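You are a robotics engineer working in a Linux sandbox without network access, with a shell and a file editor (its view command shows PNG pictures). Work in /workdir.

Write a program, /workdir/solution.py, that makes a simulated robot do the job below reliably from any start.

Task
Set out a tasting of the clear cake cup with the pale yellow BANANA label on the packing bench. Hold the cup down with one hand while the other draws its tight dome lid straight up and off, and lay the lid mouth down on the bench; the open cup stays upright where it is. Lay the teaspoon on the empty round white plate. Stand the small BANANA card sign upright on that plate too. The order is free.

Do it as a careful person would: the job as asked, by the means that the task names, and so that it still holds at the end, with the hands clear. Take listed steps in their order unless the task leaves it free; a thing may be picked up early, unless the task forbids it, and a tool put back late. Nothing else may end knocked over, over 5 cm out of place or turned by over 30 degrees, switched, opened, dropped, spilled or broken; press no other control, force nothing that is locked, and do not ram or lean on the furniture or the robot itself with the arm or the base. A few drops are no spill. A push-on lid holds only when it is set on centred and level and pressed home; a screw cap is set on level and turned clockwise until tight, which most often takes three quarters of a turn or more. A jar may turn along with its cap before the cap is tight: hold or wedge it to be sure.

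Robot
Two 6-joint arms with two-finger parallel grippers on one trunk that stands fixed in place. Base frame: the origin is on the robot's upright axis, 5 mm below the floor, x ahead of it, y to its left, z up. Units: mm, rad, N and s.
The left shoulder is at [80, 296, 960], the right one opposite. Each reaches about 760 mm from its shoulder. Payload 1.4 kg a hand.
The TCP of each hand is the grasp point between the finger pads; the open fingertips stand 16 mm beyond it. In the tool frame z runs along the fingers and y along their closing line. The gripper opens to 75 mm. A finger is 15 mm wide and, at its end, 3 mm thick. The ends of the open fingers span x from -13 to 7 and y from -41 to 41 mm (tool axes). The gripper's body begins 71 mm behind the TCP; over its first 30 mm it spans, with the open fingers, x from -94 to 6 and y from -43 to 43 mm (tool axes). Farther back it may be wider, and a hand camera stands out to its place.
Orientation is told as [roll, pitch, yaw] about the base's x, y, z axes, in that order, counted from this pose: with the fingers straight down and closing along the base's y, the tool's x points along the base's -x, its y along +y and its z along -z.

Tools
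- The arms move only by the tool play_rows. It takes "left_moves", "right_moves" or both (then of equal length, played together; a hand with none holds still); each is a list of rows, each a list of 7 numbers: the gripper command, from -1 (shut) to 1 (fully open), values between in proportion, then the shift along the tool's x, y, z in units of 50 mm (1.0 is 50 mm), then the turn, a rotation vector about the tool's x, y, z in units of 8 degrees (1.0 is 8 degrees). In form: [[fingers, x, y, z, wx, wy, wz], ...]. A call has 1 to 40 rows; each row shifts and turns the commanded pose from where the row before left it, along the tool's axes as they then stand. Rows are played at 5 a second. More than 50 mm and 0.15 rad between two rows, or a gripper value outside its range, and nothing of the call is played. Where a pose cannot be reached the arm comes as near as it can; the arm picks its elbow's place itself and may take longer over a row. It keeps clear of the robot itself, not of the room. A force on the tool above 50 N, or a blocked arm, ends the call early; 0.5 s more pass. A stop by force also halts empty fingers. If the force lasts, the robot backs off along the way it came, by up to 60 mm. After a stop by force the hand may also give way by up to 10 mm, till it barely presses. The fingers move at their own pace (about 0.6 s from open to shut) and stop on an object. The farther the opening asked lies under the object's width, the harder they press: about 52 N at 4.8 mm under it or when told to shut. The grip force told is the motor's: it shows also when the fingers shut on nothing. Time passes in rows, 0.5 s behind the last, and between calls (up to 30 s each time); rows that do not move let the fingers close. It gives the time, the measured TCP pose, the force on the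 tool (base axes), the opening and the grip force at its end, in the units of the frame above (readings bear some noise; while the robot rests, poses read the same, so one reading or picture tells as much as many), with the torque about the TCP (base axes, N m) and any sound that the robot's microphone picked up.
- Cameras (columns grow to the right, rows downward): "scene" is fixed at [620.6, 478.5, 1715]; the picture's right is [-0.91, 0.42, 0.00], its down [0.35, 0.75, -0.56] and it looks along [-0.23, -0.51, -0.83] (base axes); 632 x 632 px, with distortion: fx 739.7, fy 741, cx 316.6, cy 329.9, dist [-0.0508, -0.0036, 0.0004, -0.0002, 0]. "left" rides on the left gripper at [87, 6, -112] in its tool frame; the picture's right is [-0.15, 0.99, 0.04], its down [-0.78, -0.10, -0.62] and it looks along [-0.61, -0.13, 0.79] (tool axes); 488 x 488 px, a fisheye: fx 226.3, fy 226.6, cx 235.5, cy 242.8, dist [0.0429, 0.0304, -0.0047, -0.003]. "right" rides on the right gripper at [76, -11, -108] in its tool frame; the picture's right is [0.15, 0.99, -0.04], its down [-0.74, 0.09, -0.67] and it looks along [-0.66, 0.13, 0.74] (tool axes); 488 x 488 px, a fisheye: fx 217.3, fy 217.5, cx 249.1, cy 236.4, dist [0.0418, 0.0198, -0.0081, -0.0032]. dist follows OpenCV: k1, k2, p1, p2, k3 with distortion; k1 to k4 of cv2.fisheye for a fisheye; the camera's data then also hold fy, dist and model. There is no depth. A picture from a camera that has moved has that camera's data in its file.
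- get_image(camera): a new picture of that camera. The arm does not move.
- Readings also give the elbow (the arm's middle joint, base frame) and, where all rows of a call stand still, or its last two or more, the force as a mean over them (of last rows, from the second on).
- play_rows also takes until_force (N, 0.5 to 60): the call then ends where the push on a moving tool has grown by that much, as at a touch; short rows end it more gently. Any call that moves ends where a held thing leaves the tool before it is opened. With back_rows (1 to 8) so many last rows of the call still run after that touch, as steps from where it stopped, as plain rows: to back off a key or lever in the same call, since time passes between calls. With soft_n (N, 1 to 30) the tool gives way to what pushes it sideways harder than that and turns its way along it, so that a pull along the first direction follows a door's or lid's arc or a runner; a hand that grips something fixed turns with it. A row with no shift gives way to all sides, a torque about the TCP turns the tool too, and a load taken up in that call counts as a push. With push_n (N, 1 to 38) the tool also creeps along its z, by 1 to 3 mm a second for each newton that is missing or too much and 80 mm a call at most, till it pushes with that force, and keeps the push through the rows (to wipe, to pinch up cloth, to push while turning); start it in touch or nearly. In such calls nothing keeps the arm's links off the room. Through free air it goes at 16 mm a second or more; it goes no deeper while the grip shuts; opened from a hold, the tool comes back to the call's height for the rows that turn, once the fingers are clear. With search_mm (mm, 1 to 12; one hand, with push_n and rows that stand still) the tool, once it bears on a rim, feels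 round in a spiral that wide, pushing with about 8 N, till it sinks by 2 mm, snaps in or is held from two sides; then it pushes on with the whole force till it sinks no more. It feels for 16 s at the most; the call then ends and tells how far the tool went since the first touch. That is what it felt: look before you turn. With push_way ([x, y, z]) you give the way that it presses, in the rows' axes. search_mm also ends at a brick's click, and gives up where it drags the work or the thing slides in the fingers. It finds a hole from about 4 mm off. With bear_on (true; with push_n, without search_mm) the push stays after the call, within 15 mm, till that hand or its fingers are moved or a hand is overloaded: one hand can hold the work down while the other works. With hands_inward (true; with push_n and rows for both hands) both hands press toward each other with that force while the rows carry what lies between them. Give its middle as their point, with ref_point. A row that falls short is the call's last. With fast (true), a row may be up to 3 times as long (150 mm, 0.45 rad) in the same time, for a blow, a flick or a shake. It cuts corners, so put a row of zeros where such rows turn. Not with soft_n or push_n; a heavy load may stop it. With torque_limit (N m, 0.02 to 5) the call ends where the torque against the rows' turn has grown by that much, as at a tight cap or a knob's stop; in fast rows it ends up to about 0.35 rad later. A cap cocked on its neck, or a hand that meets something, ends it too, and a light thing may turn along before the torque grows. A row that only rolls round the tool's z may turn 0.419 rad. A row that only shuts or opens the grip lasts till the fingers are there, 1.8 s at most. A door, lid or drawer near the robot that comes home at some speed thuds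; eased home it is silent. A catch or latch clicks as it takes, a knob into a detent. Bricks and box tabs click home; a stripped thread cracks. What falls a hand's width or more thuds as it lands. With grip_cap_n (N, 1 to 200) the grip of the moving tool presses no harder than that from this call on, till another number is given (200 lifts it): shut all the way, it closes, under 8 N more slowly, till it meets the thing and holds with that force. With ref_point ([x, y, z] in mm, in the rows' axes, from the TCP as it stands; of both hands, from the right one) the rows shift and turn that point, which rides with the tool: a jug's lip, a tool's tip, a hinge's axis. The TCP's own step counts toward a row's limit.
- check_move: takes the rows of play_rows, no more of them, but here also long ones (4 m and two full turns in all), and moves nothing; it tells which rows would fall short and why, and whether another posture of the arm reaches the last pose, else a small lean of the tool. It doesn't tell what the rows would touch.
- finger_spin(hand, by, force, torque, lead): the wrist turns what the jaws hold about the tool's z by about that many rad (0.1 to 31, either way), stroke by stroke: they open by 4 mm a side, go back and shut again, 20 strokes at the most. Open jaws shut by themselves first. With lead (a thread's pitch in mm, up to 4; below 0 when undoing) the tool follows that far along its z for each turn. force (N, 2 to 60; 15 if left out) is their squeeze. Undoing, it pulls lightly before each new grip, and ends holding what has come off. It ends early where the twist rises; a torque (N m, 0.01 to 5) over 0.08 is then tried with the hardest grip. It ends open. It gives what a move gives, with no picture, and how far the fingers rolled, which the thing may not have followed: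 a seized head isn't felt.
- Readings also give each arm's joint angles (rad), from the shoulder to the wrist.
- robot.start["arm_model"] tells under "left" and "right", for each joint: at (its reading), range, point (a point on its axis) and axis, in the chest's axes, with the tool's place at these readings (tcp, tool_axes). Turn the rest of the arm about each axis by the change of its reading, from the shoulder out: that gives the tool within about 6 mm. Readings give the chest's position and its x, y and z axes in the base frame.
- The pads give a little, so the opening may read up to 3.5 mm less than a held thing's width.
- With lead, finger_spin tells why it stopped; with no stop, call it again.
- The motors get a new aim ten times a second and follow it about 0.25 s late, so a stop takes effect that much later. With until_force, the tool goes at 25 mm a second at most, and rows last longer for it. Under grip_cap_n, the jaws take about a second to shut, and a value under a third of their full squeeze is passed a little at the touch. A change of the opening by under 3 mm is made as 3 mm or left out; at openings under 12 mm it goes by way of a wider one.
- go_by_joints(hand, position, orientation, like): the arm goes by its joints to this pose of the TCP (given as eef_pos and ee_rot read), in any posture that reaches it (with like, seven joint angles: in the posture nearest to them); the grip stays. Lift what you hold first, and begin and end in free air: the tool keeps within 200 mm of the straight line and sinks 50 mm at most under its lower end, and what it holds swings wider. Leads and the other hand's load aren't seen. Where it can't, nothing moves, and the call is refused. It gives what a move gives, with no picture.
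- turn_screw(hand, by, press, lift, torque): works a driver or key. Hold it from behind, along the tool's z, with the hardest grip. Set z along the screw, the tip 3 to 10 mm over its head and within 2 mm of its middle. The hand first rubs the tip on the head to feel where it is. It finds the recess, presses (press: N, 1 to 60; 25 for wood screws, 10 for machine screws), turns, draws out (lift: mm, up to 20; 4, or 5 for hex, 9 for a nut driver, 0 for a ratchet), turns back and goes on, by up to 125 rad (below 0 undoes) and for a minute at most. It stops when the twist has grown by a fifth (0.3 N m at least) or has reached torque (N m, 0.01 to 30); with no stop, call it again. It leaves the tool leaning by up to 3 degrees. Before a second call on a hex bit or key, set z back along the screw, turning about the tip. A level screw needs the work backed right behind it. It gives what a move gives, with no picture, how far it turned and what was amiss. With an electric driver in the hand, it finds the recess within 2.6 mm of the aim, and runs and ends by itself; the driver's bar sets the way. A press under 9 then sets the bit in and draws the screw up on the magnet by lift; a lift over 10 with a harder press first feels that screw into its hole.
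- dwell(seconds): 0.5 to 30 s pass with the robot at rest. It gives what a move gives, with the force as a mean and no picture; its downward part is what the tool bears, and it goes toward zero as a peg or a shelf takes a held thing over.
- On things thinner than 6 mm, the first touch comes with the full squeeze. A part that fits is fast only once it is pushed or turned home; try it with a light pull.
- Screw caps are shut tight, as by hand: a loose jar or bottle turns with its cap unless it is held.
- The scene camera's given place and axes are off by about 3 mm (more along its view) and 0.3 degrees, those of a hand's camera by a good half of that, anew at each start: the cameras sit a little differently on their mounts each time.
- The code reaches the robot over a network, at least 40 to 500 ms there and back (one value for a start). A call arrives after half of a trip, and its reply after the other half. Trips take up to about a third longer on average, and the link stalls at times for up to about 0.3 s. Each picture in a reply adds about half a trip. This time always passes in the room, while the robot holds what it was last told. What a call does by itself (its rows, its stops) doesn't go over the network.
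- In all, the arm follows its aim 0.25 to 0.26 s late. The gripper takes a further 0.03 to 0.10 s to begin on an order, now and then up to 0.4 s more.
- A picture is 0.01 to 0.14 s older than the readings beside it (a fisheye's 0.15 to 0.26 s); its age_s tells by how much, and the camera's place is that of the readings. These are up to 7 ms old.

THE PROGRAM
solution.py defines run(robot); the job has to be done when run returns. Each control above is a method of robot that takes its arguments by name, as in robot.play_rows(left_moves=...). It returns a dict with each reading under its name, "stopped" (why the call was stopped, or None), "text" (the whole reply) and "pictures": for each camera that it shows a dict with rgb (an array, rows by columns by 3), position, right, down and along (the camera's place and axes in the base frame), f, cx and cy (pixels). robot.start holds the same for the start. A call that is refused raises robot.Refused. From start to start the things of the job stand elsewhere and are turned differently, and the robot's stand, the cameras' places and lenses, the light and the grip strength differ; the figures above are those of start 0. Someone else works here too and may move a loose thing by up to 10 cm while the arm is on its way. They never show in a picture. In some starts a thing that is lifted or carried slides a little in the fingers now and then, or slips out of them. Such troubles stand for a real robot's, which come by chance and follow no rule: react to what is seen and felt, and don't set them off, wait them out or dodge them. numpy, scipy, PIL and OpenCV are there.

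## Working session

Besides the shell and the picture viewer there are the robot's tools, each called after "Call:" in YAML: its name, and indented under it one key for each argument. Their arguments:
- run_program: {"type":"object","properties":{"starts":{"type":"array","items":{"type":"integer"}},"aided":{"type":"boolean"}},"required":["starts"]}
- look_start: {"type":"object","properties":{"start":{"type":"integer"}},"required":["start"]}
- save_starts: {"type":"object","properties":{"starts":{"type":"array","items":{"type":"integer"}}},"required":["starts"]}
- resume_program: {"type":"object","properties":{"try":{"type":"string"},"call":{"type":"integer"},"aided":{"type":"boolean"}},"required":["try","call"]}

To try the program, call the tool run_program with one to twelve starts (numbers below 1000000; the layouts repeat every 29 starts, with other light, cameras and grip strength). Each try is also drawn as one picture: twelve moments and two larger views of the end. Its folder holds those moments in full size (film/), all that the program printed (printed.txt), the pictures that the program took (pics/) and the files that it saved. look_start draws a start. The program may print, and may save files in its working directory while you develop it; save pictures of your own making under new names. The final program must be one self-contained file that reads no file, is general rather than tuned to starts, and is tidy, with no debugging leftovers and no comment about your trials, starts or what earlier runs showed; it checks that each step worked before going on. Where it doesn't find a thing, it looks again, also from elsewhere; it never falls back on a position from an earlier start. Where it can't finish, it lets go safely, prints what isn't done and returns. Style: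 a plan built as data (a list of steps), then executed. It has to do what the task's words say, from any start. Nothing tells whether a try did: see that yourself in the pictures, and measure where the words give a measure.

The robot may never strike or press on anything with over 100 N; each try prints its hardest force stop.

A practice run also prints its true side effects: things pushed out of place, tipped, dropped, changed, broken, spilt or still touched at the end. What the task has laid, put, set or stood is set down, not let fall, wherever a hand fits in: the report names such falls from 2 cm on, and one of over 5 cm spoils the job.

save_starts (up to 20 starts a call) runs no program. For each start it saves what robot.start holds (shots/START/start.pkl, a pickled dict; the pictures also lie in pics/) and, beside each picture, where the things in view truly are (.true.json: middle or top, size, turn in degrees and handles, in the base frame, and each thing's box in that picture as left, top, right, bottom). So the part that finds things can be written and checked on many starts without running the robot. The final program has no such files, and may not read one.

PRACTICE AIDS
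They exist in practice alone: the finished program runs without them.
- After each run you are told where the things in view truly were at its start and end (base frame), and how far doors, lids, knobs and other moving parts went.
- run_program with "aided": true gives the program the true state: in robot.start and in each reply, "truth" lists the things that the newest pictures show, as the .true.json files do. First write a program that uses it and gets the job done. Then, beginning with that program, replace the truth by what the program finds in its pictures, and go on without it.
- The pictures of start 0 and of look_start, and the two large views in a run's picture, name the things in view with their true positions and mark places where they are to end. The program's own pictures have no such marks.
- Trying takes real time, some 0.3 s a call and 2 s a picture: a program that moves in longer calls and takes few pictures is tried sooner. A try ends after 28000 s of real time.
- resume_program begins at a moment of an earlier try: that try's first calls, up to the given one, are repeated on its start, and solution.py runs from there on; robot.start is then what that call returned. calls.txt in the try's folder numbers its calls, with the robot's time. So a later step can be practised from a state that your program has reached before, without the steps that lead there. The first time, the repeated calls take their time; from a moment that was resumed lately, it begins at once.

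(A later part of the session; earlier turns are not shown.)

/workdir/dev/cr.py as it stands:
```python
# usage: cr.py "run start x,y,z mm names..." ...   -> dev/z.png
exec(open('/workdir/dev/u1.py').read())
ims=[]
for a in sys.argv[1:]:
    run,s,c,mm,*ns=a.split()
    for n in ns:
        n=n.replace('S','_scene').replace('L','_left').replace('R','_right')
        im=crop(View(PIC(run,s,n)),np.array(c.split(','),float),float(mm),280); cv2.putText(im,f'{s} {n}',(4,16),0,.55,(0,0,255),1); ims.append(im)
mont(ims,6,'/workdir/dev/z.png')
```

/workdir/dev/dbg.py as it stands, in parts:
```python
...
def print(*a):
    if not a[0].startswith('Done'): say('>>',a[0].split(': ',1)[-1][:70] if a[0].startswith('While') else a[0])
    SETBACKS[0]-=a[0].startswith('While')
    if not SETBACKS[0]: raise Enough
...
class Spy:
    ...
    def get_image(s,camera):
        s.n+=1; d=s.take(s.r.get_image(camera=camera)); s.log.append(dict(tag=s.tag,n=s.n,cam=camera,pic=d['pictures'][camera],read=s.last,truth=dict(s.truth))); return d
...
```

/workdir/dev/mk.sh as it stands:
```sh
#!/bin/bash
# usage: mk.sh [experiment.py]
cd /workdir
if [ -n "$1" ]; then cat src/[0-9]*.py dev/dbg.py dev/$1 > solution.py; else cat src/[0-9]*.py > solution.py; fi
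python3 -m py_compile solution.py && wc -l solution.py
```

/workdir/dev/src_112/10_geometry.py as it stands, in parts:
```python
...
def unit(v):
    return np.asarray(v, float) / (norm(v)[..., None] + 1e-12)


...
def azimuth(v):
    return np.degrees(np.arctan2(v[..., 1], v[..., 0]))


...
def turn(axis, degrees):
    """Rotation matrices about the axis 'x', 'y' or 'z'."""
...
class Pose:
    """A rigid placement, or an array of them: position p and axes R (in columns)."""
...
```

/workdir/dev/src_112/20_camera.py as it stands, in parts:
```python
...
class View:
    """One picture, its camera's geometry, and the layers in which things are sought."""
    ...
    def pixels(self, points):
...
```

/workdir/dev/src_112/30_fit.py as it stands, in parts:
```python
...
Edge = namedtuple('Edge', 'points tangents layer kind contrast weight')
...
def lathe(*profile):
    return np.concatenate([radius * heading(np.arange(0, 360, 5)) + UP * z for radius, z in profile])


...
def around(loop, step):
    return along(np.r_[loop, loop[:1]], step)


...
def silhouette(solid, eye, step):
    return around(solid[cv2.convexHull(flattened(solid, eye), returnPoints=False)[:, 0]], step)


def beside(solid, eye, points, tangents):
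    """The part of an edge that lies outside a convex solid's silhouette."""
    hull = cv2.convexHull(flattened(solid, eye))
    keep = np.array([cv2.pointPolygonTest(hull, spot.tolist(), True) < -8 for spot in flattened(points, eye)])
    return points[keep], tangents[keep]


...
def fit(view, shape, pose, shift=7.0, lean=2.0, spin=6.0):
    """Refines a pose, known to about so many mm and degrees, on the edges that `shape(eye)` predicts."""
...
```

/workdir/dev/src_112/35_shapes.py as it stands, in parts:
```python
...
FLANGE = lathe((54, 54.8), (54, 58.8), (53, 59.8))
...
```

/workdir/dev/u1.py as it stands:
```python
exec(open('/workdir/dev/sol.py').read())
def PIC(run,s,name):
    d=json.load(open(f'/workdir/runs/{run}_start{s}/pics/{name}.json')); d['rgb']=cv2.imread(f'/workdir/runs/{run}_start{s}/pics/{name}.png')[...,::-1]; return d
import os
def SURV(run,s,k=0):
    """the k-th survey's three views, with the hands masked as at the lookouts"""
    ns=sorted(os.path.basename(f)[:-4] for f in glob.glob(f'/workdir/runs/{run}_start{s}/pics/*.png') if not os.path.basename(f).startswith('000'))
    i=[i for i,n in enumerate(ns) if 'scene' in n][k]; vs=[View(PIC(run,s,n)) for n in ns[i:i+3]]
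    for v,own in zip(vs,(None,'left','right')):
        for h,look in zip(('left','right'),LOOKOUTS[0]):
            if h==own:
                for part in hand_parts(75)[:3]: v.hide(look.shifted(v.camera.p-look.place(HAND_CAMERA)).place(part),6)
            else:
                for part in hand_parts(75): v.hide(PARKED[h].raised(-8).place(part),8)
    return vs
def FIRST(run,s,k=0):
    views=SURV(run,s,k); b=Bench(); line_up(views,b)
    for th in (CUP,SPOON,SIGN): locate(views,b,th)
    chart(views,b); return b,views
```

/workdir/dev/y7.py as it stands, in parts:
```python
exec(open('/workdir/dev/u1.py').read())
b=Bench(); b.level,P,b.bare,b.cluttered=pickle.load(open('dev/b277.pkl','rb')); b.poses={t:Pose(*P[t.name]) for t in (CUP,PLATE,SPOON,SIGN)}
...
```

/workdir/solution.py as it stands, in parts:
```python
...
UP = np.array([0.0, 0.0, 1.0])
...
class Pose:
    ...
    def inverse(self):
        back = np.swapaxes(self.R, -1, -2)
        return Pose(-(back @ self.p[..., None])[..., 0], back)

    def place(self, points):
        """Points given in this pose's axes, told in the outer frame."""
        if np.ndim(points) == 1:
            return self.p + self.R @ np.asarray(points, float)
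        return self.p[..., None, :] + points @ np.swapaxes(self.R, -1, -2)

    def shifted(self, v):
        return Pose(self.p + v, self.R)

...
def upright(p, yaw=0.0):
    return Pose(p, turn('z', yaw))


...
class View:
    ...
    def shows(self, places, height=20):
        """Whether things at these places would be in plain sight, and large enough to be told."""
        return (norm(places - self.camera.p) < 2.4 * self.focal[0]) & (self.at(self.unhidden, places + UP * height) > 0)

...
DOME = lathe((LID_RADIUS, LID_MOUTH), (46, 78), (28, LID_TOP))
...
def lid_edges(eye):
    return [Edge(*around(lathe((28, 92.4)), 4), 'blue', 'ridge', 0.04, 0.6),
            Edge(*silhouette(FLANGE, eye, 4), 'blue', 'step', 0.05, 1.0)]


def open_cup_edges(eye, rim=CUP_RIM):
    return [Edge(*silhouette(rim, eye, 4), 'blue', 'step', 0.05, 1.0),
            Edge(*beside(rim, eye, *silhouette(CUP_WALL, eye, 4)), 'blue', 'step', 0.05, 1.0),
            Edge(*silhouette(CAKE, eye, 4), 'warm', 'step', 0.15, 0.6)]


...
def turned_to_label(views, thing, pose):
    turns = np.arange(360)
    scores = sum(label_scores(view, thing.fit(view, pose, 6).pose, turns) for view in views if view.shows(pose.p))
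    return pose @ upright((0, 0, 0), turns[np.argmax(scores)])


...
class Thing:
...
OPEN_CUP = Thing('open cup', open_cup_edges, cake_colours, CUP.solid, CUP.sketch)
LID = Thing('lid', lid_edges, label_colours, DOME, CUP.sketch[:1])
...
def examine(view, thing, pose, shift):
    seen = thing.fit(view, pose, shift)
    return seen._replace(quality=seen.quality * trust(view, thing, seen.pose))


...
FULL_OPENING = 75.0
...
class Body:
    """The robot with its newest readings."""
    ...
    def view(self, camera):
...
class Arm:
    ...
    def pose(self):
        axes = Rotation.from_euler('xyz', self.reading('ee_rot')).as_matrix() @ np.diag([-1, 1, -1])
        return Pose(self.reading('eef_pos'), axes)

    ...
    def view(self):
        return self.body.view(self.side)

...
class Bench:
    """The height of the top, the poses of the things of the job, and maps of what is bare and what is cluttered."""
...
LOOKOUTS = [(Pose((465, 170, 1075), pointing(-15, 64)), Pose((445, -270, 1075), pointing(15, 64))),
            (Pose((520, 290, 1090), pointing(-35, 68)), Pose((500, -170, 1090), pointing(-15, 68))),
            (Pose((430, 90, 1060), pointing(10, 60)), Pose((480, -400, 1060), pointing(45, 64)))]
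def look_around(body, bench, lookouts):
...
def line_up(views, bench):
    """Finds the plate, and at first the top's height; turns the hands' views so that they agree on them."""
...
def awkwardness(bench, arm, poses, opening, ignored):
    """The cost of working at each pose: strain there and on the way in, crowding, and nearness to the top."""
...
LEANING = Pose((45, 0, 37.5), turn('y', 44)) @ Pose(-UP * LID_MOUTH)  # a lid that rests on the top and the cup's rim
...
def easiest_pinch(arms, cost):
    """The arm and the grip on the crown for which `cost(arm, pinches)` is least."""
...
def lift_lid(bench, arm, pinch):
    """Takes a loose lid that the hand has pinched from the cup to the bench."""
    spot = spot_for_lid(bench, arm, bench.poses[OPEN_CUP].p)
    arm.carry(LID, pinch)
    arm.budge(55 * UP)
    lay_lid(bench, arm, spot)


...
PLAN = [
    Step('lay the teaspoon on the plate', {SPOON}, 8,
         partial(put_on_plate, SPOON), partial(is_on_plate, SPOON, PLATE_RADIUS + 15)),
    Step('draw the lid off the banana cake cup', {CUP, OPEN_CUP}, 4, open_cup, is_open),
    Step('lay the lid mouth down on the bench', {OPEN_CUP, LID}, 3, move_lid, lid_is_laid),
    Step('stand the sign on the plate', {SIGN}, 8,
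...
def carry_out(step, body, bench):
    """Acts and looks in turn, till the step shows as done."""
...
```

```bash
cd /workdir && bash dev/mk.sh && cat src/00*.py src/20*.py src/30*.py && sed -n 84,200p src/35*.py && cat src/40*.py; python3 -m pyflakes solution.py 2>&1 | head
```

```text
1711 solution.py
"""Set out a tasting: spoon onto the plate, lid off the banana cake cup, sign onto the plate."""
import re
from collections import namedtuple
from contextlib import suppress
from copy import copy
from dataclasses import dataclass
from functools import partial
from typing import Callable

import cv2
import numpy as np
from scipy.spatial.transform import Rotation


# ---------------------------------------------------------------- pictures

STEADY, SHAKY = 0.005, 0.04  # how far a camera may truly point from where it is said to (rad)


def blur(image, sigma):
    return cv2.GaussianBlur(image.astype(np.float32), (0, 0), sigma)


def disc(radius):
    size = 2 * int(round(radius)) + 1
    return cv2.getStructuringElement(cv2.MORPH_ELLIPSE, (size, size))


def sample(image, pixels):
    shape = pixels.shape[:-1]
    at = pixels.astype(np.float32).reshape(-1, shape[-1], 2)
    values = cv2.remap(image, at[..., 0], at[..., 1], cv2.INTER_LINEAR, borderMode=cv2.BORDER_REPLICATE)
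    return values.reshape(shape + image.shape[2:])


def picture_layers(rgb):
    colours = np.log(blur(rgb, 0.7) + 12)
    light, (red, green, blue) = colours.mean(-1), cv2.split(colours)
    background = np.log(cv2.medianBlur(rgb, 53).astype(np.float32) + 12)
    unlike = np.tanh((np.abs(colours - background).mean(-1) / 0.3) ** 2)
    busy = np.tanh((cv2.morphologyEx(blur(light, 0.6), cv2.MORPH_GRADIENT, disc(1)) / 0.25) ** 2)
    return {'light': light, 'green': green, 'blue': blue, 'warm': red - blue, 'lemon': 3.5 * green - 2.5 * red - blue,
            'unlike': cv2.morphologyEx(unlike, cv2.MORPH_CLOSE, disc(3)),
            'busy': cv2.erode(cv2.dilate(busy, disc(4)), disc(5))}


class View:
    """One picture, its camera's geometry, and the layers in which things are sought."""

    def __init__(self, picture):
        self.rgb = np.ascontiguousarray(picture['rgb'], np.uint8)
        axes = np.array([picture['right'], picture['down'], picture['along']]).T
        self.camera = Pose(picture['position'], Rotation.from_matrix(axes).as_matrix())
        self.focal = np.array([picture['f'], picture.get('fy', picture['f'])])
        self.centre = np.array([picture['cx'], picture['cy']])
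        self.lens = np.array(picture.get('dist', np.zeros(5)))
        self.fisheye = picture.get('model') == 'fisheye'
        self.sway = SHAKY if self.fisheye else STEADY
        self.layers = picture_layers(self.rgb)
        self.bare, self.foreground = np.ones(self.rgb.shape[:2], np.float32), np.zeros((0, 2))
        self.unhidden = np.zeros_like(self.bare)
        self.unhidden[3:-3, 3:-3] = 1
        if self.fisheye:
            self.unhidden *= cv2.erode((blur(self.rgb.max(-1), 1) > 9).astype(np.uint8), disc(5))

    def pixels(self, points):
        seen = (points - self.camera.p) @ self.camera.R
        k = self.lens
        if self.fisheye:
            radius = norm(seen[..., :2]) + 1e-9
            angle = np.arctan2(radius, seen[..., 2])
            stretch = np.polyval([k[3], k[2], k[1], k[0], 1], np.minimum(angle ** 2, 1.9))
            flat = seen[..., :2] * (angle * stretch / radius)[..., None]
        else:
            flat = seen[..., :2] / np.maximum(seen[..., 2:], 1)
            square = np.minimum(np.sum(flat ** 2, -1, keepdims=True), 1.5)
            skew = np.array([k[3], k[2]])
            flat = flat * (np.polyval([k[4], k[1], k[0], 1], square) + 2 * (flat @ skew)[..., None]) + square * skew
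        return flat * self.focal + self.centre

    def cells(self, points):
        cells = np.clip(self.pixels(points).round(), 0, np.array(self.unhidden.shape[::-1]) - 1).astype(int)
        return cells[..., 1], cells[..., 0]

    def at(self, image, points):
        return image[self.cells(points)]

    def outline(self, points):
        return cv2.convexHull(np.clip(self.pixels(points), -3000, 3000).round().astype(np.int32))

    def hide(self, points, margin=3):
        """Marks the part of the picture that a convex body covers."""
        if np.max((points - self.camera.p) @ self.camera.R[:, 2]) > 0:
            hull = self.outline(points)
            cv2.fillConvexPoly(self.unhidden, hull, 0)
            cv2.polylines(self.unhidden, [hull], True, 0, 2 * margin + 1)

    def without(self, solids):
        view = copy(self)
        view.unhidden = self.unhidden.copy()
        for points in solids:
            view.hide(points)
        return view

    def shows(self, places, height=20):
        """Whether things at these places would be in plain sight, and large enough to be told."""
        return (norm(places - self.camera.p) < 2.4 * self.focal[0]) & (self.at(self.unhidden, places + UP * height) > 0)

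    def grounded(self, pose, level):
        """The upright pose at this level that lies on the same line of sight."""
        ray = pose.p - self.camera.p
        return upright(pose.p + ray * (level - pose.p[2]) / ray[2], pose.yaw)


# ---------------------------------------------------------------- fitting a shape's edges to a picture

# An edge shows in one layer as a 'step' (lighter inside), a 'border' (lighter on either side) or a 'ridge'.
Edge = namedtuple('Edge', 'points tangents layer kind contrast weight')
# Quality is the share of the shape's edges that the picture bears out beyond chance.
Sighting = namedtuple('Sighting', 'pose quality')


def lathe(*profile):
    return np.concatenate([radius * heading(np.arange(0, 360, 5)) + UP * z for radius, z in profile])


def along(line, step):
    """Evenly spaced points on a polyline, and its tangents there."""
    lengths = np.r_[0, np.cumsum(norm(np.diff(line, axis=0)))]
    marks = np.arange(step / 2, lengths[-1], step) + np.array([[-step / 3], [0], [step / 3]])
    before, points, after = np.stack([np.interp(marks, lengths, axis) for axis in np.transpose(line)], -1)
    return points, unit(after - before)


def around(loop, step):
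    return along(np.r_[loop, loop[:1]], step)


def flattened(points, eye):
    ahead = unit(UP * 30 - eye)
    across = unit(np.cross((0.01, 0.02, 1), ahead))
    seen = (points - eye) @ np.c_[across, np.cross(ahead, across), ahead]
    return (1000 * seen[:, :2] / np.maximum(seen[:, 2:], 1)).astype(np.float32)


def silhouette(solid, eye, step):
    return around(solid[cv2.convexHull(flattened(solid, eye), returnPoints=False)[:, 0]], step)


def beside(solid, eye, points, tangents):
    """The part of an edge that lies outside a convex solid's silhouette."""
    hull = cv2.convexHull(flattened(solid, eye))
    keep = np.array([cv2.pointPolygonTest(hull, spot.tolist(), True) < -8 for spot in flattened(points, eye)])
    return points[keep], tangents[keep]


def edge_peaks(view, edge, pixels, normals, span):
    """How well the picture shows this kind of edge along each normal, in half pixels up to `span` either way."""
    lines = pixels[:, None] + np.arange(-span - 3, span + 3.1, 0.5)[:, None] * normals[:, None]
    sideways = (normals[:, ::-1] * (-1, 1))[:, None]
    values = np.mean([sample(view.layers[edge.layer], lines + k * sideways) for k in (-1.3, 0, 1.3)], 0)
    if edge.kind == 'ridge':
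        signal = values[:, 5:-5] - np.maximum(values[:, :-10], values[:, 10:])
    else:
        signal = values[:, 3:-7] - values[:, 7:-3]
    signal = (np.abs(signal) if edge.kind == 'border' else signal) / edge.contrast
    middle = signal[:, 1:-1]
    peaks = (middle >= signal[:, :-2]) & (middle > signal[:, 2:]) & (middle > 0)
    return peaks * middle ** 2 / (1 + middle ** 2) * sample(view.unhidden, lines[:, 6:-6])


def widened(peaks, width):
    wide = peaks.copy()
    for k in range(1, min(int(2.5 * width) + 1, peaks.shape[1])):
        fade = np.exp(-0.5 * (k / width) ** 2)
        np.maximum(wide[:, k:], peaks[:, :-k] * fade, out=wide[:, k:])
        np.maximum(wide[:, :-k], peaks[:, k:] * fade, out=wide[:, :-k])
    wide[:, [0, -1]] = 0
    return wide


def pixel_spread(slopes, covariance):
    return np.median(np.sqrt(np.sum(slopes @ covariance * slopes, 1)))


def best_change(peaks, weights, slopes, covariance, penalty):
    """Cross-entropy search for the small change of pose that lays the most edge points on peaks."""
    dice = np.random.default_rng(0)
    mean, (count, length) = np.zeros(6), peaks.shape
    for _ in range(14):
        table = widened(peaks, max(1.4, 0.7 * pixel_spread(slopes, covariance)))
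        trials = mean + dice.standard_normal((500, 6)) @ np.linalg.cholesky(covariance).T
        trials[0] = mean
        columns = 2 * trials @ slopes.T + (length - 1) / 2
        support = sample(table, np.stack(np.broadcast_arrays(columns, np.arange(count)), -1))
        best = trials[np.argsort(penalty(trials) - support @ weights)[:50]]
        scatter = best - (0.6 * best.mean(0) + 0.4 * mean)
        mean, covariance = best.mean(0), scatter.T @ scatter / len(best) + 0.05 * covariance
    return mean, support[0] - table[:, [1, 2, -3, -2]].mean(1)


def fit(view, shape, pose, shift=7.0, lean=2.0, spin=6.0):
    """Refines a pose, known to about so many mm and degrees, on the edges that `shape(eye)` predicts."""
    sway = np.r_[np.cross(np.eye(3), pose.p - view.camera.p).T, np.eye(3)] * view.sway
    prior = np.diag(np.r_[shift, shift, min(shift, 7), np.radians([lean, lean, spin])] ** 2) + sway @ sway.T
    stiffness, total = np.linalg.inv(prior), np.zeros(6)

    def penalty(changes):
        return 0.5 * np.sum((changes + total) @ stiffness * (changes + total), 1)

    for narrowing in (1, 0.3, 0.12):
        edges = shape(pose.inverse().place(view.camera.p))
        owner = np.repeat(np.arange(len(edges)), [len(edge.points) for edge in edges])
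        points = pose.place(np.concatenate([edge.points for edge in edges]))
        tangents = np.concatenate([edge.tangents for edge in edges]) @ pose.R.T
        pixels = view.pixels(points)
        normals = unit(view.pixels(points + 0.1 * tangents) - pixels)[:, ::-1] * (1, -1)
        drift = np.sum((view.pixels(points + 0.1 * np.eye(3)[:, None]) - pixels) * normals, -1).T / 0.1
        slopes = np.c_[drift, np.cross(points - pose.p, drift)]
        span = int(np.clip(2.5 * narrowing * pixel_spread(slopes, prior), 8, 60))
        peaks = np.concatenate([edge_peaks(view, edges[k], pixels[owner == k], normals[owner == k], span)
                                for k in np.unique(owner)]).astype(np.float32)
        weights = np.array([edge.weight for edge in edges])[owner]
        change, support = best_change(peaks, weights, slopes, prior * narrowing ** 2, penalty)
        pose = Pose(pose.p + change[:3], from_rotvec(change[3:]) @ pose.R)
        total += change
    shown = sample(view.unhidden, pixels)
    return Sighting(pose, support @ weights / max(shown @ weights, 0.5 * weights.sum()))
def ramp(value, low, high):
    return np.clip((value - low) / (high - low), 0, 1)


def label_scores(view, pose, turns):
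    """For each further turn of the lid: how much the label's place looks like a light, lemon strip."""
    middle, tangents = along(LABEL, 1.5)
    poses = pose @ upright((0, 0, 0), turns)
    sight = unit(poses.inverse().place(view.camera.p)[:, None] - middle)
    frontal = np.abs(np.sum(np.cross(tangents, (0, 1, 0)) * sight, -1)) + 0.1

    def strips(layer, *offsets):
        values = [sample(view.layers[layer], view.pixels(poses.place(middle + (0, y, 0)))) for y in offsets]
        return np.array(values) - surroundings(view, layer, pose)

    margins = strips('green', -5.5, 5.5).min(0)
    contrast = np.clip(margins - strips('green', -9.5, 9.5).mean(0), -0.15, 0.15)
    lemon = np.maximum(strips('lemon', -5, -2, 2, 5), 0).mean(0)
    return np.average(np.maximum(margins, -0.15) + contrast + 2 * lemon, 1, frontal)


def turned_to_label(views, thing, pose):
    turns = np.arange(360)
    scores = sum(label_scores(view, thing.fit(view, pose, 6).pose, turns) for view in views if view.shows(pose.p))
    return pose @ upright((0, 0, 0), turns[np.argmax(scores)])


def label_colours(view, pose):
    """From the side the label may be edge on, so there it has the benefit of the doubt."""
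    from_aside = unit(view.camera.p - pose.place(UP * LID_TOP))[2] < 0.3
    return max(ramp(label_scores(view, pose, np.arange(0, 360, 4)).max(), 0.05, 0.25), 0.4 * from_aside)


def cake_colours(view, pose):
    return ramp(stands_out(view, 'warm', pose, lathe((15, 35), (30, 35)), 70), 0.1, 0.25)


def cup_colours(view, pose):
    return cake_colours(view, pose) * label_colours(view, pose)


def plate_colours(view, pose):
    light = view.at(view.layers['light'], pose.place(np.array([lathe((80, 15)), lathe((130, 10))])))
    return ramp(np.percentile(light[0] - light[1], 60), 0.03, 0.12)


def spoon_colours(view, pose):
    bowl = lathe((0.2, 8), (0.5, 8), (0.8, 8)) * (22.5, 14.2, 1) + (47, 0, 0)
    dark, bright = stands_out(view, 'light', pose, bowl, (15, 95))
    colourless = ramp(stands_out(view, 'warm', pose, bowl, 70), 0.3, 0.15)
    return ramp(dark, -0.2, -0.5) * ramp(bright - dark, 0.15, 0.45) * colourless


def sign_colours(view, pose):
    """From the front the card is yellow under a dark band; from behind it is plain. Its rim is light."""
    def field(*heights):
        x, z = combinations(np.arange(-36, 37, 8), heights)
        return vector(x, (z - 50) * np.tan(np.radians(SIGN_LEAN)), z)

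    text = field(8, 16, 24, 32)
    yellow, body = stands_out(view, 'warm', pose, text, 65), stands_out(view, 'green', pose, text, 65)
    band, rim = stands_out(view, 'green', pose, field(40, 44), 30), stands_out(view, 'light', pose, field(50), 25)
    front = facing(pose.inverse().place(view.camera.p))
    if front > 0.3:
        return ramp(yellow, 0.02, 0.1) * ramp(body - band, 0.15, 0.4)
    plain = ramp(yellow, 0.18, 0.04) * ramp(band, -0.6, -0.3) * ramp(stands_out(view, 'busy', pose, text), 1.4, 0.6)
    return ramp(rim, -0.5, -0.1) * (plain if front < 0 else 1)


@dataclass(eq=False)
class Thing:
    name: str
    shape: Callable  # the edges that it shows to an eye, given in its own axes
    colours: Callable  # how well the colours in a view bear out a pose, from 0 to 1
    solid: np.ndarray
    sketch: list  # a few edges that look alike from every side
    yaws: range = range(1)
    least_quality: float = 0.2

    def fit(self, view, pose, shift):
        return fit(view, self.shape, pose, shift, spin=6 if len(self.yaws) > 1 else 0.1)


CUP = Thing('banana cake cup', cup_edges, cup_colours, np.r_[lathe((46, 0)), DOME],
            [Edge(*around(lathe((54, 57))[::-1], 24), 'blue', 'step', 0.04, 1.0),
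             Edge(*around(lathe((39, 35))[::-1], 24), 'warm', 'step', 0.1, 1.5)])
OPEN_CUP = Thing('open cup', open_cup_edges, cake_colours, CUP.solid, CUP.sketch)
LID = Thing('lid', lid_edges, label_colours, DOME, CUP.sketch[:1])
PLATE = Thing('plate', plate_edges, plate_colours, lathe((95, 0), (PLATE_RADIUS + 2, PLATE_HEIGHT)),
              [Edge(*around(PLATE_RIM[::-1], 16), 'light', 'step', 0.1, 1.0)], least_quality=0.45)
SPOON = Thing('teaspoon', spoon_edges, spoon_colours, SPOON_OUTLINE,
              [Edge(*around(SPOON_OUTLINE, 11), 'unlike', 'step', 0.2, 1.0)], yaws=range(0, 360, 8))
SIGN = Thing('sign', sign_edges, sign_colours, np.r_[SIGN_CARD, SIGN_FOOT],
             [Edge(*along(SIGN_CARD, 11), 'blue', 'ridge', 0.03, 1.0),
              Edge(*around(SIGN_BAND, 11), 'green', 'step', 0.15, 1.0)], yaws=range(0, 360, 10))


# ---------------------------------------------------------------- finding things in a picture

def confined(view, places):
    """A view cut down to the even surface on which most of these places lie, with its bare pixels and the others."""
    light = blur(np.log(cv2.medianBlur(view.rgb, 5).mean(-1) + 12), 1)
    even = (cv2.morphologyEx(light, cv2.MORPH_GRADIENT, disc(2)) < 0.085) & (view.unhidden > 0)
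    count, regions = cv2.connectedComponents(cv2.erode(even.astype(np.uint8), disc(2)), connectivity=4)
    hits = view.at(regions, places)
    sizes = np.bincount(hits, minlength=count) * (np.arange(count) > 0)
    shades = np.bincount(hits, view.at(light, places), count) / np.maximum(sizes, 1)
    alike = (sizes > 0.1 * sizes.max()) & (np.abs(shades - shades[np.argmax(sizes)]) < 0.25)
    view, bounds = copy(view), np.zeros_like(view.unhidden)
    view.bare = cv2.dilate(alike[regions].astype(np.float32), disc(3))
    if view.bare.any():
        cv2.fillConvexPoly(bounds, cv2.convexHull(cv2.findNonZero(view.bare)), 1)
    view.unhidden = view.unhidden * cv2.erode(bounds, disc(2))
    lines = cv2.morphologyEx(blur(view.layers['light'], 0.8), cv2.MORPH_GRADIENT, disc(1)) > 0.06
    view.foreground = np.argwhere(cv2.erode(view.unhidden, disc(3)) * (view.bare == 0) * lines)[:, ::-1]
    return view


def edge_maps(view, edge, tolerance):
    """For 16 directions of its normal: how well this kind of edge shows near each pixel, beyond the clutter there."""
    column, row = np.meshgrid(*[np.arange(-8.0, 9.0)] * 2)
    maps = []
    for x, y, _ in heading(np.arange(16) * 22.5):
        across, lengthwise = x * column + y * row, x * row - y * column
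        bells = [np.exp(-0.5 * ((across - offset) / 0.7) ** 2 - 0.5 * (lengthwise / 3) ** 2)
                 for offset in ((0, -3, 3) if edge.kind == 'ridge' else (-1.5, 1.5))]
        inside, *outside = [cv2.filter2D(view.layers[edge.layer], -1, bell / bell.sum()) for bell in bells]
        signal = (inside - np.max(outside, 0)) / edge.contrast
        signal = (signal if edge.kind == 'border' else np.maximum(signal, 0)) ** 2
        maps.append(cv2.dilate(signal / (1 + signal) * view.unhidden, disc(tolerance)))
    return np.array(maps) - 0.5 * blur(np.mean(maps, 0), 2 * tolerance)


def likely_poses(view, thing, places, calm):
    """For each yaw, the few distinct places at which the thing's sketch suits the picture best, with scores."""
    scores = np.zeros((len(thing.yaws), len(places)))
    slopes = np.moveaxis(view.pixels(places + np.eye(3)[:, None]) - view.pixels(places), 0, 1)
    for edge in thing.sketch:
        maps = edge_maps(view, edge, 3)
        for score, axes in zip(scores, turn('z', thing.yaws)):
            direction = np.round(azimuth(edge.tangents @ axes.T @ slopes) / 22.5 - 4).astype(int) % 16
            row, column = view.cells(places[:, None] + edge.points @ axes.T)
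            score += edge.weight * calm * maps[direction, row, column].sum(1)
    for score, yaw in zip(scores, thing.yaws):
        for _ in range(5):
            if score.max(initial=0) > 0:
                place = places[np.argmax(score)]
                yield score.max(), upright(place, yaw)
                score[norm(places - place) < 40] = 0


def trust(view, thing, pose):
    """Whether a pose has the thing's colours, and its outline covers the foreground near it; from 0 to 1."""
    corners = view.outline(pose.place(thing.solid))[:, 0]
    outward = unit(np.roll(corners, -1, 0) - corners)[:, ::-1] * (1, -1)
    near = view.foreground[np.all((view.foreground > corners.min(0) - 25) & (view.foreground < corners.max(0) + 25), 1)]
    outside = (near @ outward.T - np.sum(corners * outward, 1)).max(1)
    return thing.colours(view, pose) * (np.sum(outside < 4) + 20) / (np.sum(outside < 25) + 20)


def examine(view, thing, pose, shift):
    seen = thing.fit(view, pose, shift)
    return seen._replace(quality=seen.quality * trust(view, thing, seen.pose))


def search(view, thing, places):
    """Sightings of a thing that may stand at any of these places, the best first."""
    places = places[view.shows(places)]
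    ring = view.cells(places[:, None] + lathe((75, 10))[::3])
    calm = view.bare[ring].sum(1) / (view.unhidden[ring].sum(1) + 2)
    guesses = sorted(likely_poses(view, thing, places[calm > 0.25], np.minimum(calm[calm > 0.25], 1) ** 0.5),
                     key=lambda guess: -guess[0] * (trust(view, thing, guess[1]) + 0.1))
    return sorted((examine(view, thing, pose, 4) for _, pose in guesses[:10]), key=lambda seen: -seen.quality)
python3.13: No module named pyflakes
```

```bash
cd /workdir && cp -r src dev/src_ctx14b && cat > dev/t18.py <<'EOF'
def leaning_edges(eye):
    cup = LEANING.inverse()
    return lid_edges(eye) + [edge._replace(points=cup.place(edge.points), tangents=edge.tangents @ cup.R.T)
                             for edge in open_cup_edges(LEANING.place(eye))]
LEANING_LID = Thing('lid', leaning_edges, label_colours, DOME, LID.sketch, yaws=range(0, 360, 15))
SLANTS=(20,27,34)
def move_lid(body, bench):
    views, cup = look_around(body, bench, LOOKOUTS[0]), bench.poses[OPEN_CUP]
    line_up(views, bench)
    def support(pose):
        qualities = [examine(view, LID, pose, 6).quality for view in views if view.shows(cup.p)]
        return sum(qualities) * (0.6 if pose is cup else 1)
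    perch = max([cup] + [upright(cup.p, way) @ LEANING for way in range(0, 360, 15)], key=support)
    lid = turned_to_label(views, LID, perch)
    def cost(arm, pinches):
        slope = np.abs((lid @ pinches).R[:, 2, 1])
        return awkwardness(bench, arm, lid @ pinches, FULL_OPENING, [OPEN_CUP]) + 200 * slope
    arm, pinch = easiest_pinch(body.arms, cost)
    downhill = -lid.R[2] * (1, 1, 0)
    pinch_crown(bench, arm, LEANING_LID if perch.tilt > 10 else LID, perch, perch.inverse() @ lid @ pinch.shifted(6 * downhill))
    lift_lid(bench, arm, pinch)
def tell(tag,arm):
    t=arm.body.robot.get_image(camera='scene').get('truth') or []
    print(tag,arm.pose.p.round().astype(int),round(arm.width,1),[np.round(x['centre']).astype(int).tolist() for x in t if x['name'] in ('banana dome lid',)])
_g=Arm.grip
def grip(self,o,*a):
    _g(self,o,*a)
    if ON and o<48: tell('g',self)
Arm.grip=grip
ON=False
_pc,_ll,_tr=pinch_crown,leave_lid,track
def track(view,thing,pose):
    r=_tr(view,thing,pose)
    if r: print(' seen',r.place(UP*75).round().astype(int),r.R[:,2].round(2))
    return r
def pinch_crown(bench,arm,thing,pose,pinch):
    global ON
    ON=True
    g=pose@pinch; print('pinch',arm.side,pose.place(UP*75).round(),pose.R[:,2].round(2),'z',g.R[:,2].round(2),'y',g.R[:,1].round(2))
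    try: return _pc(bench,arm,thing,pose,pinch)
    except Setback: ON=False; raise
def run(robot):
    body,bench=Body(robot),Bench(); bench.lid_is_off=True
    step=PLAN[2]._replace(attempts=2); carry_out(step,body,bench); print(step.is_done(bench))
EOF
cat src/[0-9]*.py dev/t18.py > solution.py; python3 -m py_compile solution.py
```

```text
(no output)
```

Call:
resume_program:
  try: "103_start271"
  call: 129
  aided: true

```text
start 271: the program ran to its end; ended at 387 s after 137 calls; force stops 0; side effects: none; picture: runs/114_start271/film.png
truly, at the start (base frame, mm): banana cake cup middle [530.0, 148.0, 929.0], turned -81.0 degrees; teaspoon middle [442.0, 79.0, 908.0], turned 84.0 degrees; side plate middle [515.0, -150.0, 911.0], turned -45.0 degrees; banana sign middle [538.0, -318.0, 926.0], turned -108.0 degrees; small banana cake middle [530.0, 148.0, 935.0], turned -53.0 degrees; banana dome lid middle [530.0, 148.0, 976.0], turned -81.0 degrees; cream jug middle [700.0, -248.0, 951.0], turned 178.0 degrees; right bench cupboard door middle [433.0, -496.0, 511.0], turned to 0.0 degrees (shut 0.0, open 108.0)
truly, at the end (base frame, mm): banana cake cup middle [550.0, 114.0, 929.0], turned -77.0 degrees; teaspoon middle [503.0, -111.0, 917.0], turned 7.0 degrees; side plate middle [515.0, -150.0, 911.0], turned -45.0 degrees; banana sign middle [538.0, -318.0, 926.0], turned -108.0 degrees; banana dome lid middle [508.0, 131.0, 953.0], turned -98.0 degrees; small banana cake middle [550.0, 115.0, 935.0], turned -48.0 degrees; cream jug middle [700.0, -248.0, 951.0], turned 178.0 degrees; spare silk sunflower middle [749.0, -389.0, 952.0], turned 92.0 degrees; bud pot middle [746.0, -389.0, 927.0], turned 92.0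 degrees; carrot dome lid middle [681.0, -618.0, 976.0], turned -85.0 degrees
truly, parts that move: right bench cupboard door turns from 0 (shut) to 108 (open) degrees: 0 at the start, 0 to 0 on the way, 0 at the end; microwave door turns from 0 (shut) to 100 (open) degrees: 0 at the start, 0 to 0 on the way, 0 at the end; microwave power dial turns from 0 (shut) to 180 (open) degrees: 180 at the start, 180 to 180 on the way, 180 at the end; microwave timer dial turns from 0 (shut) to 300 (open) degrees: 0 at the start, 0 to 0 on the way, 0 at the end; stand mixer beater turns from 0 (shut) to 180 (open) degrees: 0 at the start, 0 to 0 on the way, 0 at the end
pinch right [494. 149. 948.] [-0.6   0.35  0.72] z [ 0.35  0.76 -0.55] y [-0.78 -0.09 -0.61]
 seen [472 179 959] [-0.7   0.36  0.61]
 seen [502 161 960] [-0.72  0.35  0.6 ]
g [485 166 970] 48.1 [[505, 144, 953]]
 seen [503 169 961] [-0.71  0.37  0.6 ]
g [486 172 968] 48.1 [[505, 145, 953]]
 seen [501 167 960] [-0.71  0.37  0.6 ]
g [483 170 968] 48.1 [[505, 145, 953]]
While trying to lay the lid mouth down on the bench: the fingers find no hold on the lid.
pinch right [493. 150. 948.] [-0.6   0.35  0.72] z [ 0.37  0.76 -0.53] y [-0.78 -0.06 -0.62]
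 seen [476 182 960] [-0.68  0.38  0.62]
 seen [503 162 960] [-0.71  0.37  0.6 ]
g [484 168 968] 48.1 [[506, 145, 953]]
 seen [503 168 961] [-0.71  0.38  0.6 ]
g [485 169 962] 48.1 [[506, 133, 953]]
 seen [509 158 952] [-0.72  0.39  0.57]
g [490 163 961] 48.1 [[508, 131, 953]]
While trying to lay the lid mouth down on the bench: the fingers find no hold on the lid.
False
```

```bash
cd /workdir && n=$(ls runs/114_start271/pics | grep -v json | grep right | tail -14 | sed 's/_right.png/R/' | tr '\n' ' '); echo $n; set -- $n; python3 dev/cr.py "114 271 502,165,960 110 $3 $4 $5 ${12} ${13}"
```

```text
160R 170R 177R 182R 196R 209R 231R 240R 246R 250R 261R 275R 293R
```

View /workdir/dev/z.png

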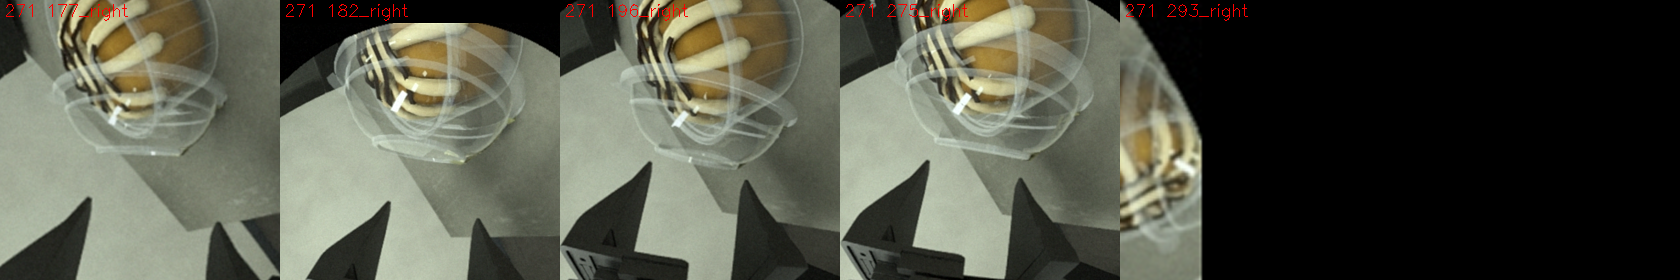

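```bash
cd /workdir && cat > /tmp/o.py <<'EOF'
exec(open('/workdir/dev/u1.py').read())
src=open('/workdir/dev/t18.py').read(); exec(src[:src.index('SLANTS')])
ims=[]
for n,p,nz in (('177',(472,179,959),(-.7,.36,.61)),('182',(502,161,960),(-.72,.35,.6)),('196',(503,169,961),(-.71,.37,.6))):
    v=View(PIC('114','271',n+'_right'))
    nz=unit(nz); R=turn('z',azimuth(nz))@turn('y',np.degrees(np.arccos(nz[2]))); P=Pose(np.array(p)-75*nz,R)
    im=cv2.resize(v.rgb[...,::-1],None,fx=2,fy=2,interpolation=cv2.INTER_CUBIC)
    for k,e in enumerate(leaning_edges(P.inverse().place(v.camera.p))):
        for q in v.pixels(P.place(e.points)): cv2.circle(im,tuple(int(x) for x in q*2+.5),1,(0,0,255) if k<2 else (0,255,0),-1)
    c=(v.pixels(np.array(p,float))*2).astype(int)
    im=cv2.copyMakeBorder(im,300,300,300,300,0)[c[1]+300-290:c[1]+300+160,c[0]+300-225:c[0]+300+225]; ims.append(im)
cv2.imwrite('/workdir/dev/z.png',np.hstack(ims))
EOF
python3 /tmp/o.py
```

```text
(no output)
```

View /workdir/dev/z.png

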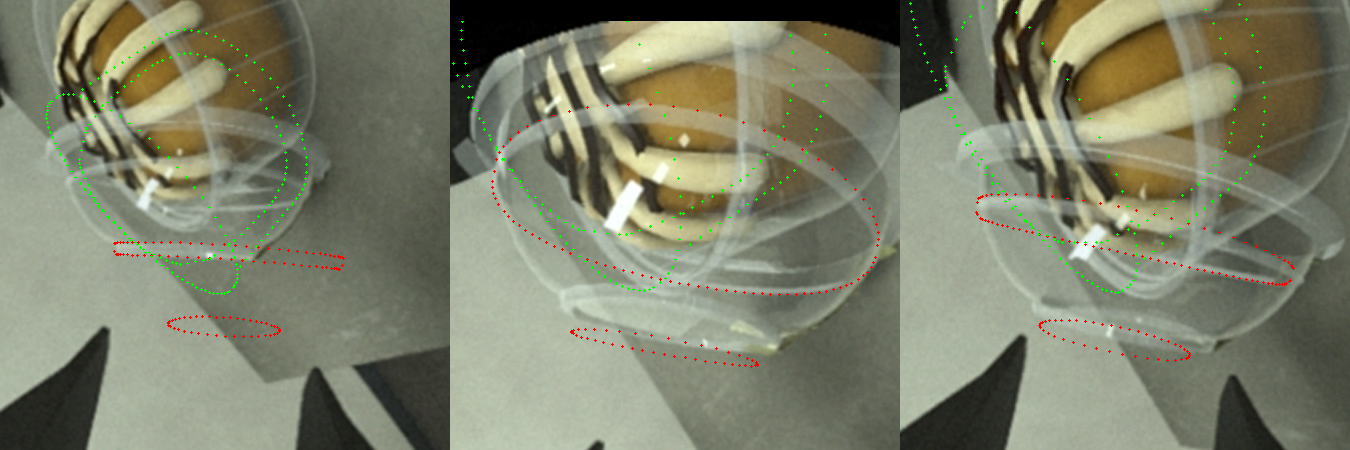

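```bash
cd /workdir && cat > /tmp/o.py <<'EOF'
exec(open('/workdir/dev/u1.py').read())
def mk(r,z,prof):
    D=np.r_[FLANGE,lathe(*prof)]
    def edges(eye):
        return lid_edges(eye)+[Edge(*around(lathe((r,z)),4),'blue','ridge',0.04,0.6),Edge(*beside(FLANGE,eye,*silhouette(D,eye,3)),'blue','border',0.04,1.0)]
    return Thing('lid',edges,label_colours,DOME,LID.sketch,yaws=range(0,360,15))
T=mk(49.5,67,((50,67),(44,80),(28,90),(28,93)))
ims=[]
nz=unit((-.62,.3,.72)); R=turn('z',azimuth(nz))@turn('y',44); P0=Pose(np.array((505,144,953))-75*nz,R)
for n in ('177','182','196','209','246','250','261','275'):
    v=View(PIC('114','271',n+'_right'))
    out=[]
    for th in (LID,T):
        P=track(v,th,P0)
        out.append(None if P is None else (P.place(UP*75).round().astype(int).tolist(),P.R[:,2].round(2).tolist(),round(float(th.fit(v,P,2).quality),2)))
    print(n,*out)
    if P is None or len(ims)>2: continue
    im=cv2.resize(v.rgb[...,::-1],None,fx=2,fy=2,interpolation=cv2.INTER_CUBIC)
    for k,e in enumerate(T.shape(P.inverse().place(v.camera.p))):
        for q in v.pixels(P.place(e.points)): cv2.circle(im,tuple(int(x) for x in q*2+.5),1,(0,0,255) if k<2 else (0,255,0),-1)
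    c=(v.pixels(P.place(UP*75))*2).astype(int)
    im=cv2.copyMakeBorder(im,300,300,300,300,0)[c[1]+300-200:c[1]+300+140,c[0]+300-250:c[0]+300+250]; ims.append(im)
cv2.imwrite('/workdir/dev/z.png',np.hstack(ims))
EOF
python3 /tmp/o.py
```

```text
177 ([510, 153, 962], [-0.64, 0.29, 0.71], 0.24) None
182 ([502, 161, 960], [-0.72, 0.35, 0.6], 0.35) ([509, 165, 953], [-0.7, 0.41, 0.59], 0.24)
196 ([512, 128, 940], [-0.65, 0.36, 0.67], 0.21) None
209 ([500, 174, 946], [-0.7, 0.32, 0.64], 0.27) None
246 ([507, 141, 963], [-0.71, 0.36, 0.61], 0.37) None
250 ([506, 163, 953], [-0.69, 0.31, 0.65], 0.22) ([507, 147, 960], [-0.65, 0.22, 0.73], 0.19)
261 ([508, 155, 962], [-0.62, 0.31, 0.72], 0.19) None
275 ([504, 162, 947], [-0.73, 0.29, 0.63], 0.29) None
```

View /workdir/dev/z.png

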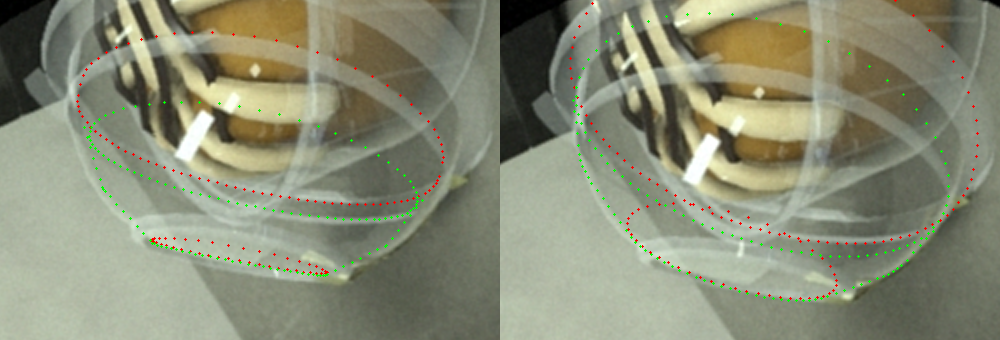

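```bash
cd /workdir && diff -r src dev/src_ctx14b; bash dev/mk.sh; awk 'length>120' solution.py; cp solution.py dev/solution_115.py; md5sum solution.py; grep -n "truth\|open(" solution.py; diff dev/solution_111.py solution.py
```

```text
1711 solution.py
0bf8a9a2ef20a45e415b8e2704ef0cca  solution.py
919:    def note_cup_open(self):
1475:        bench.note_cup_open()
1581:    bench.note_cup_open()
1665:def is_open(bench):
1143c1143
<     met = Pose(how.points[point, None], turn('z', skew) @ turn('x', slant * how.play - how.lean))
---
>     met = Pose(how.points[point, None], turn('z', skew) @ turn('x', slant - how.lean))
1145c1145
<     return met @ aligned[:, None], holding[:, None] + skew ** 2 / 20 + 70 * slant ** 2
---
>     return met @ aligned[:, None], holding[:, None] + skew ** 2 / 20 + 70 * (slant / how.play) ** 2
1148c1148
< def plan_transfer(arms, bench, thing):
---
> def plan_transfer(arms, bench, thing, slants):
1151c1151
<     grasps, grasp_costs = grasps_of(thing, np.arange(-50, 51, 10), np.linspace(-1, 1, 9))
---
>     grasps, grasp_costs = grasps_of(thing, np.arange(-50, 51, 10), slants)
1288c1288,1290
<     plan = plan_transfer(body.arms, bench, thing)
---
>     plan = plan_transfer(body.arms, bench, thing, np.linspace(-1, 1, 9) * HANDLING[thing].play)
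>     if np.isinf(plan.cost):  # a hand that is rolled on its side reaches farther
>         plan = plan_transfer(body.arms, bench, thing, np.arange(-50, 51, 5))
```

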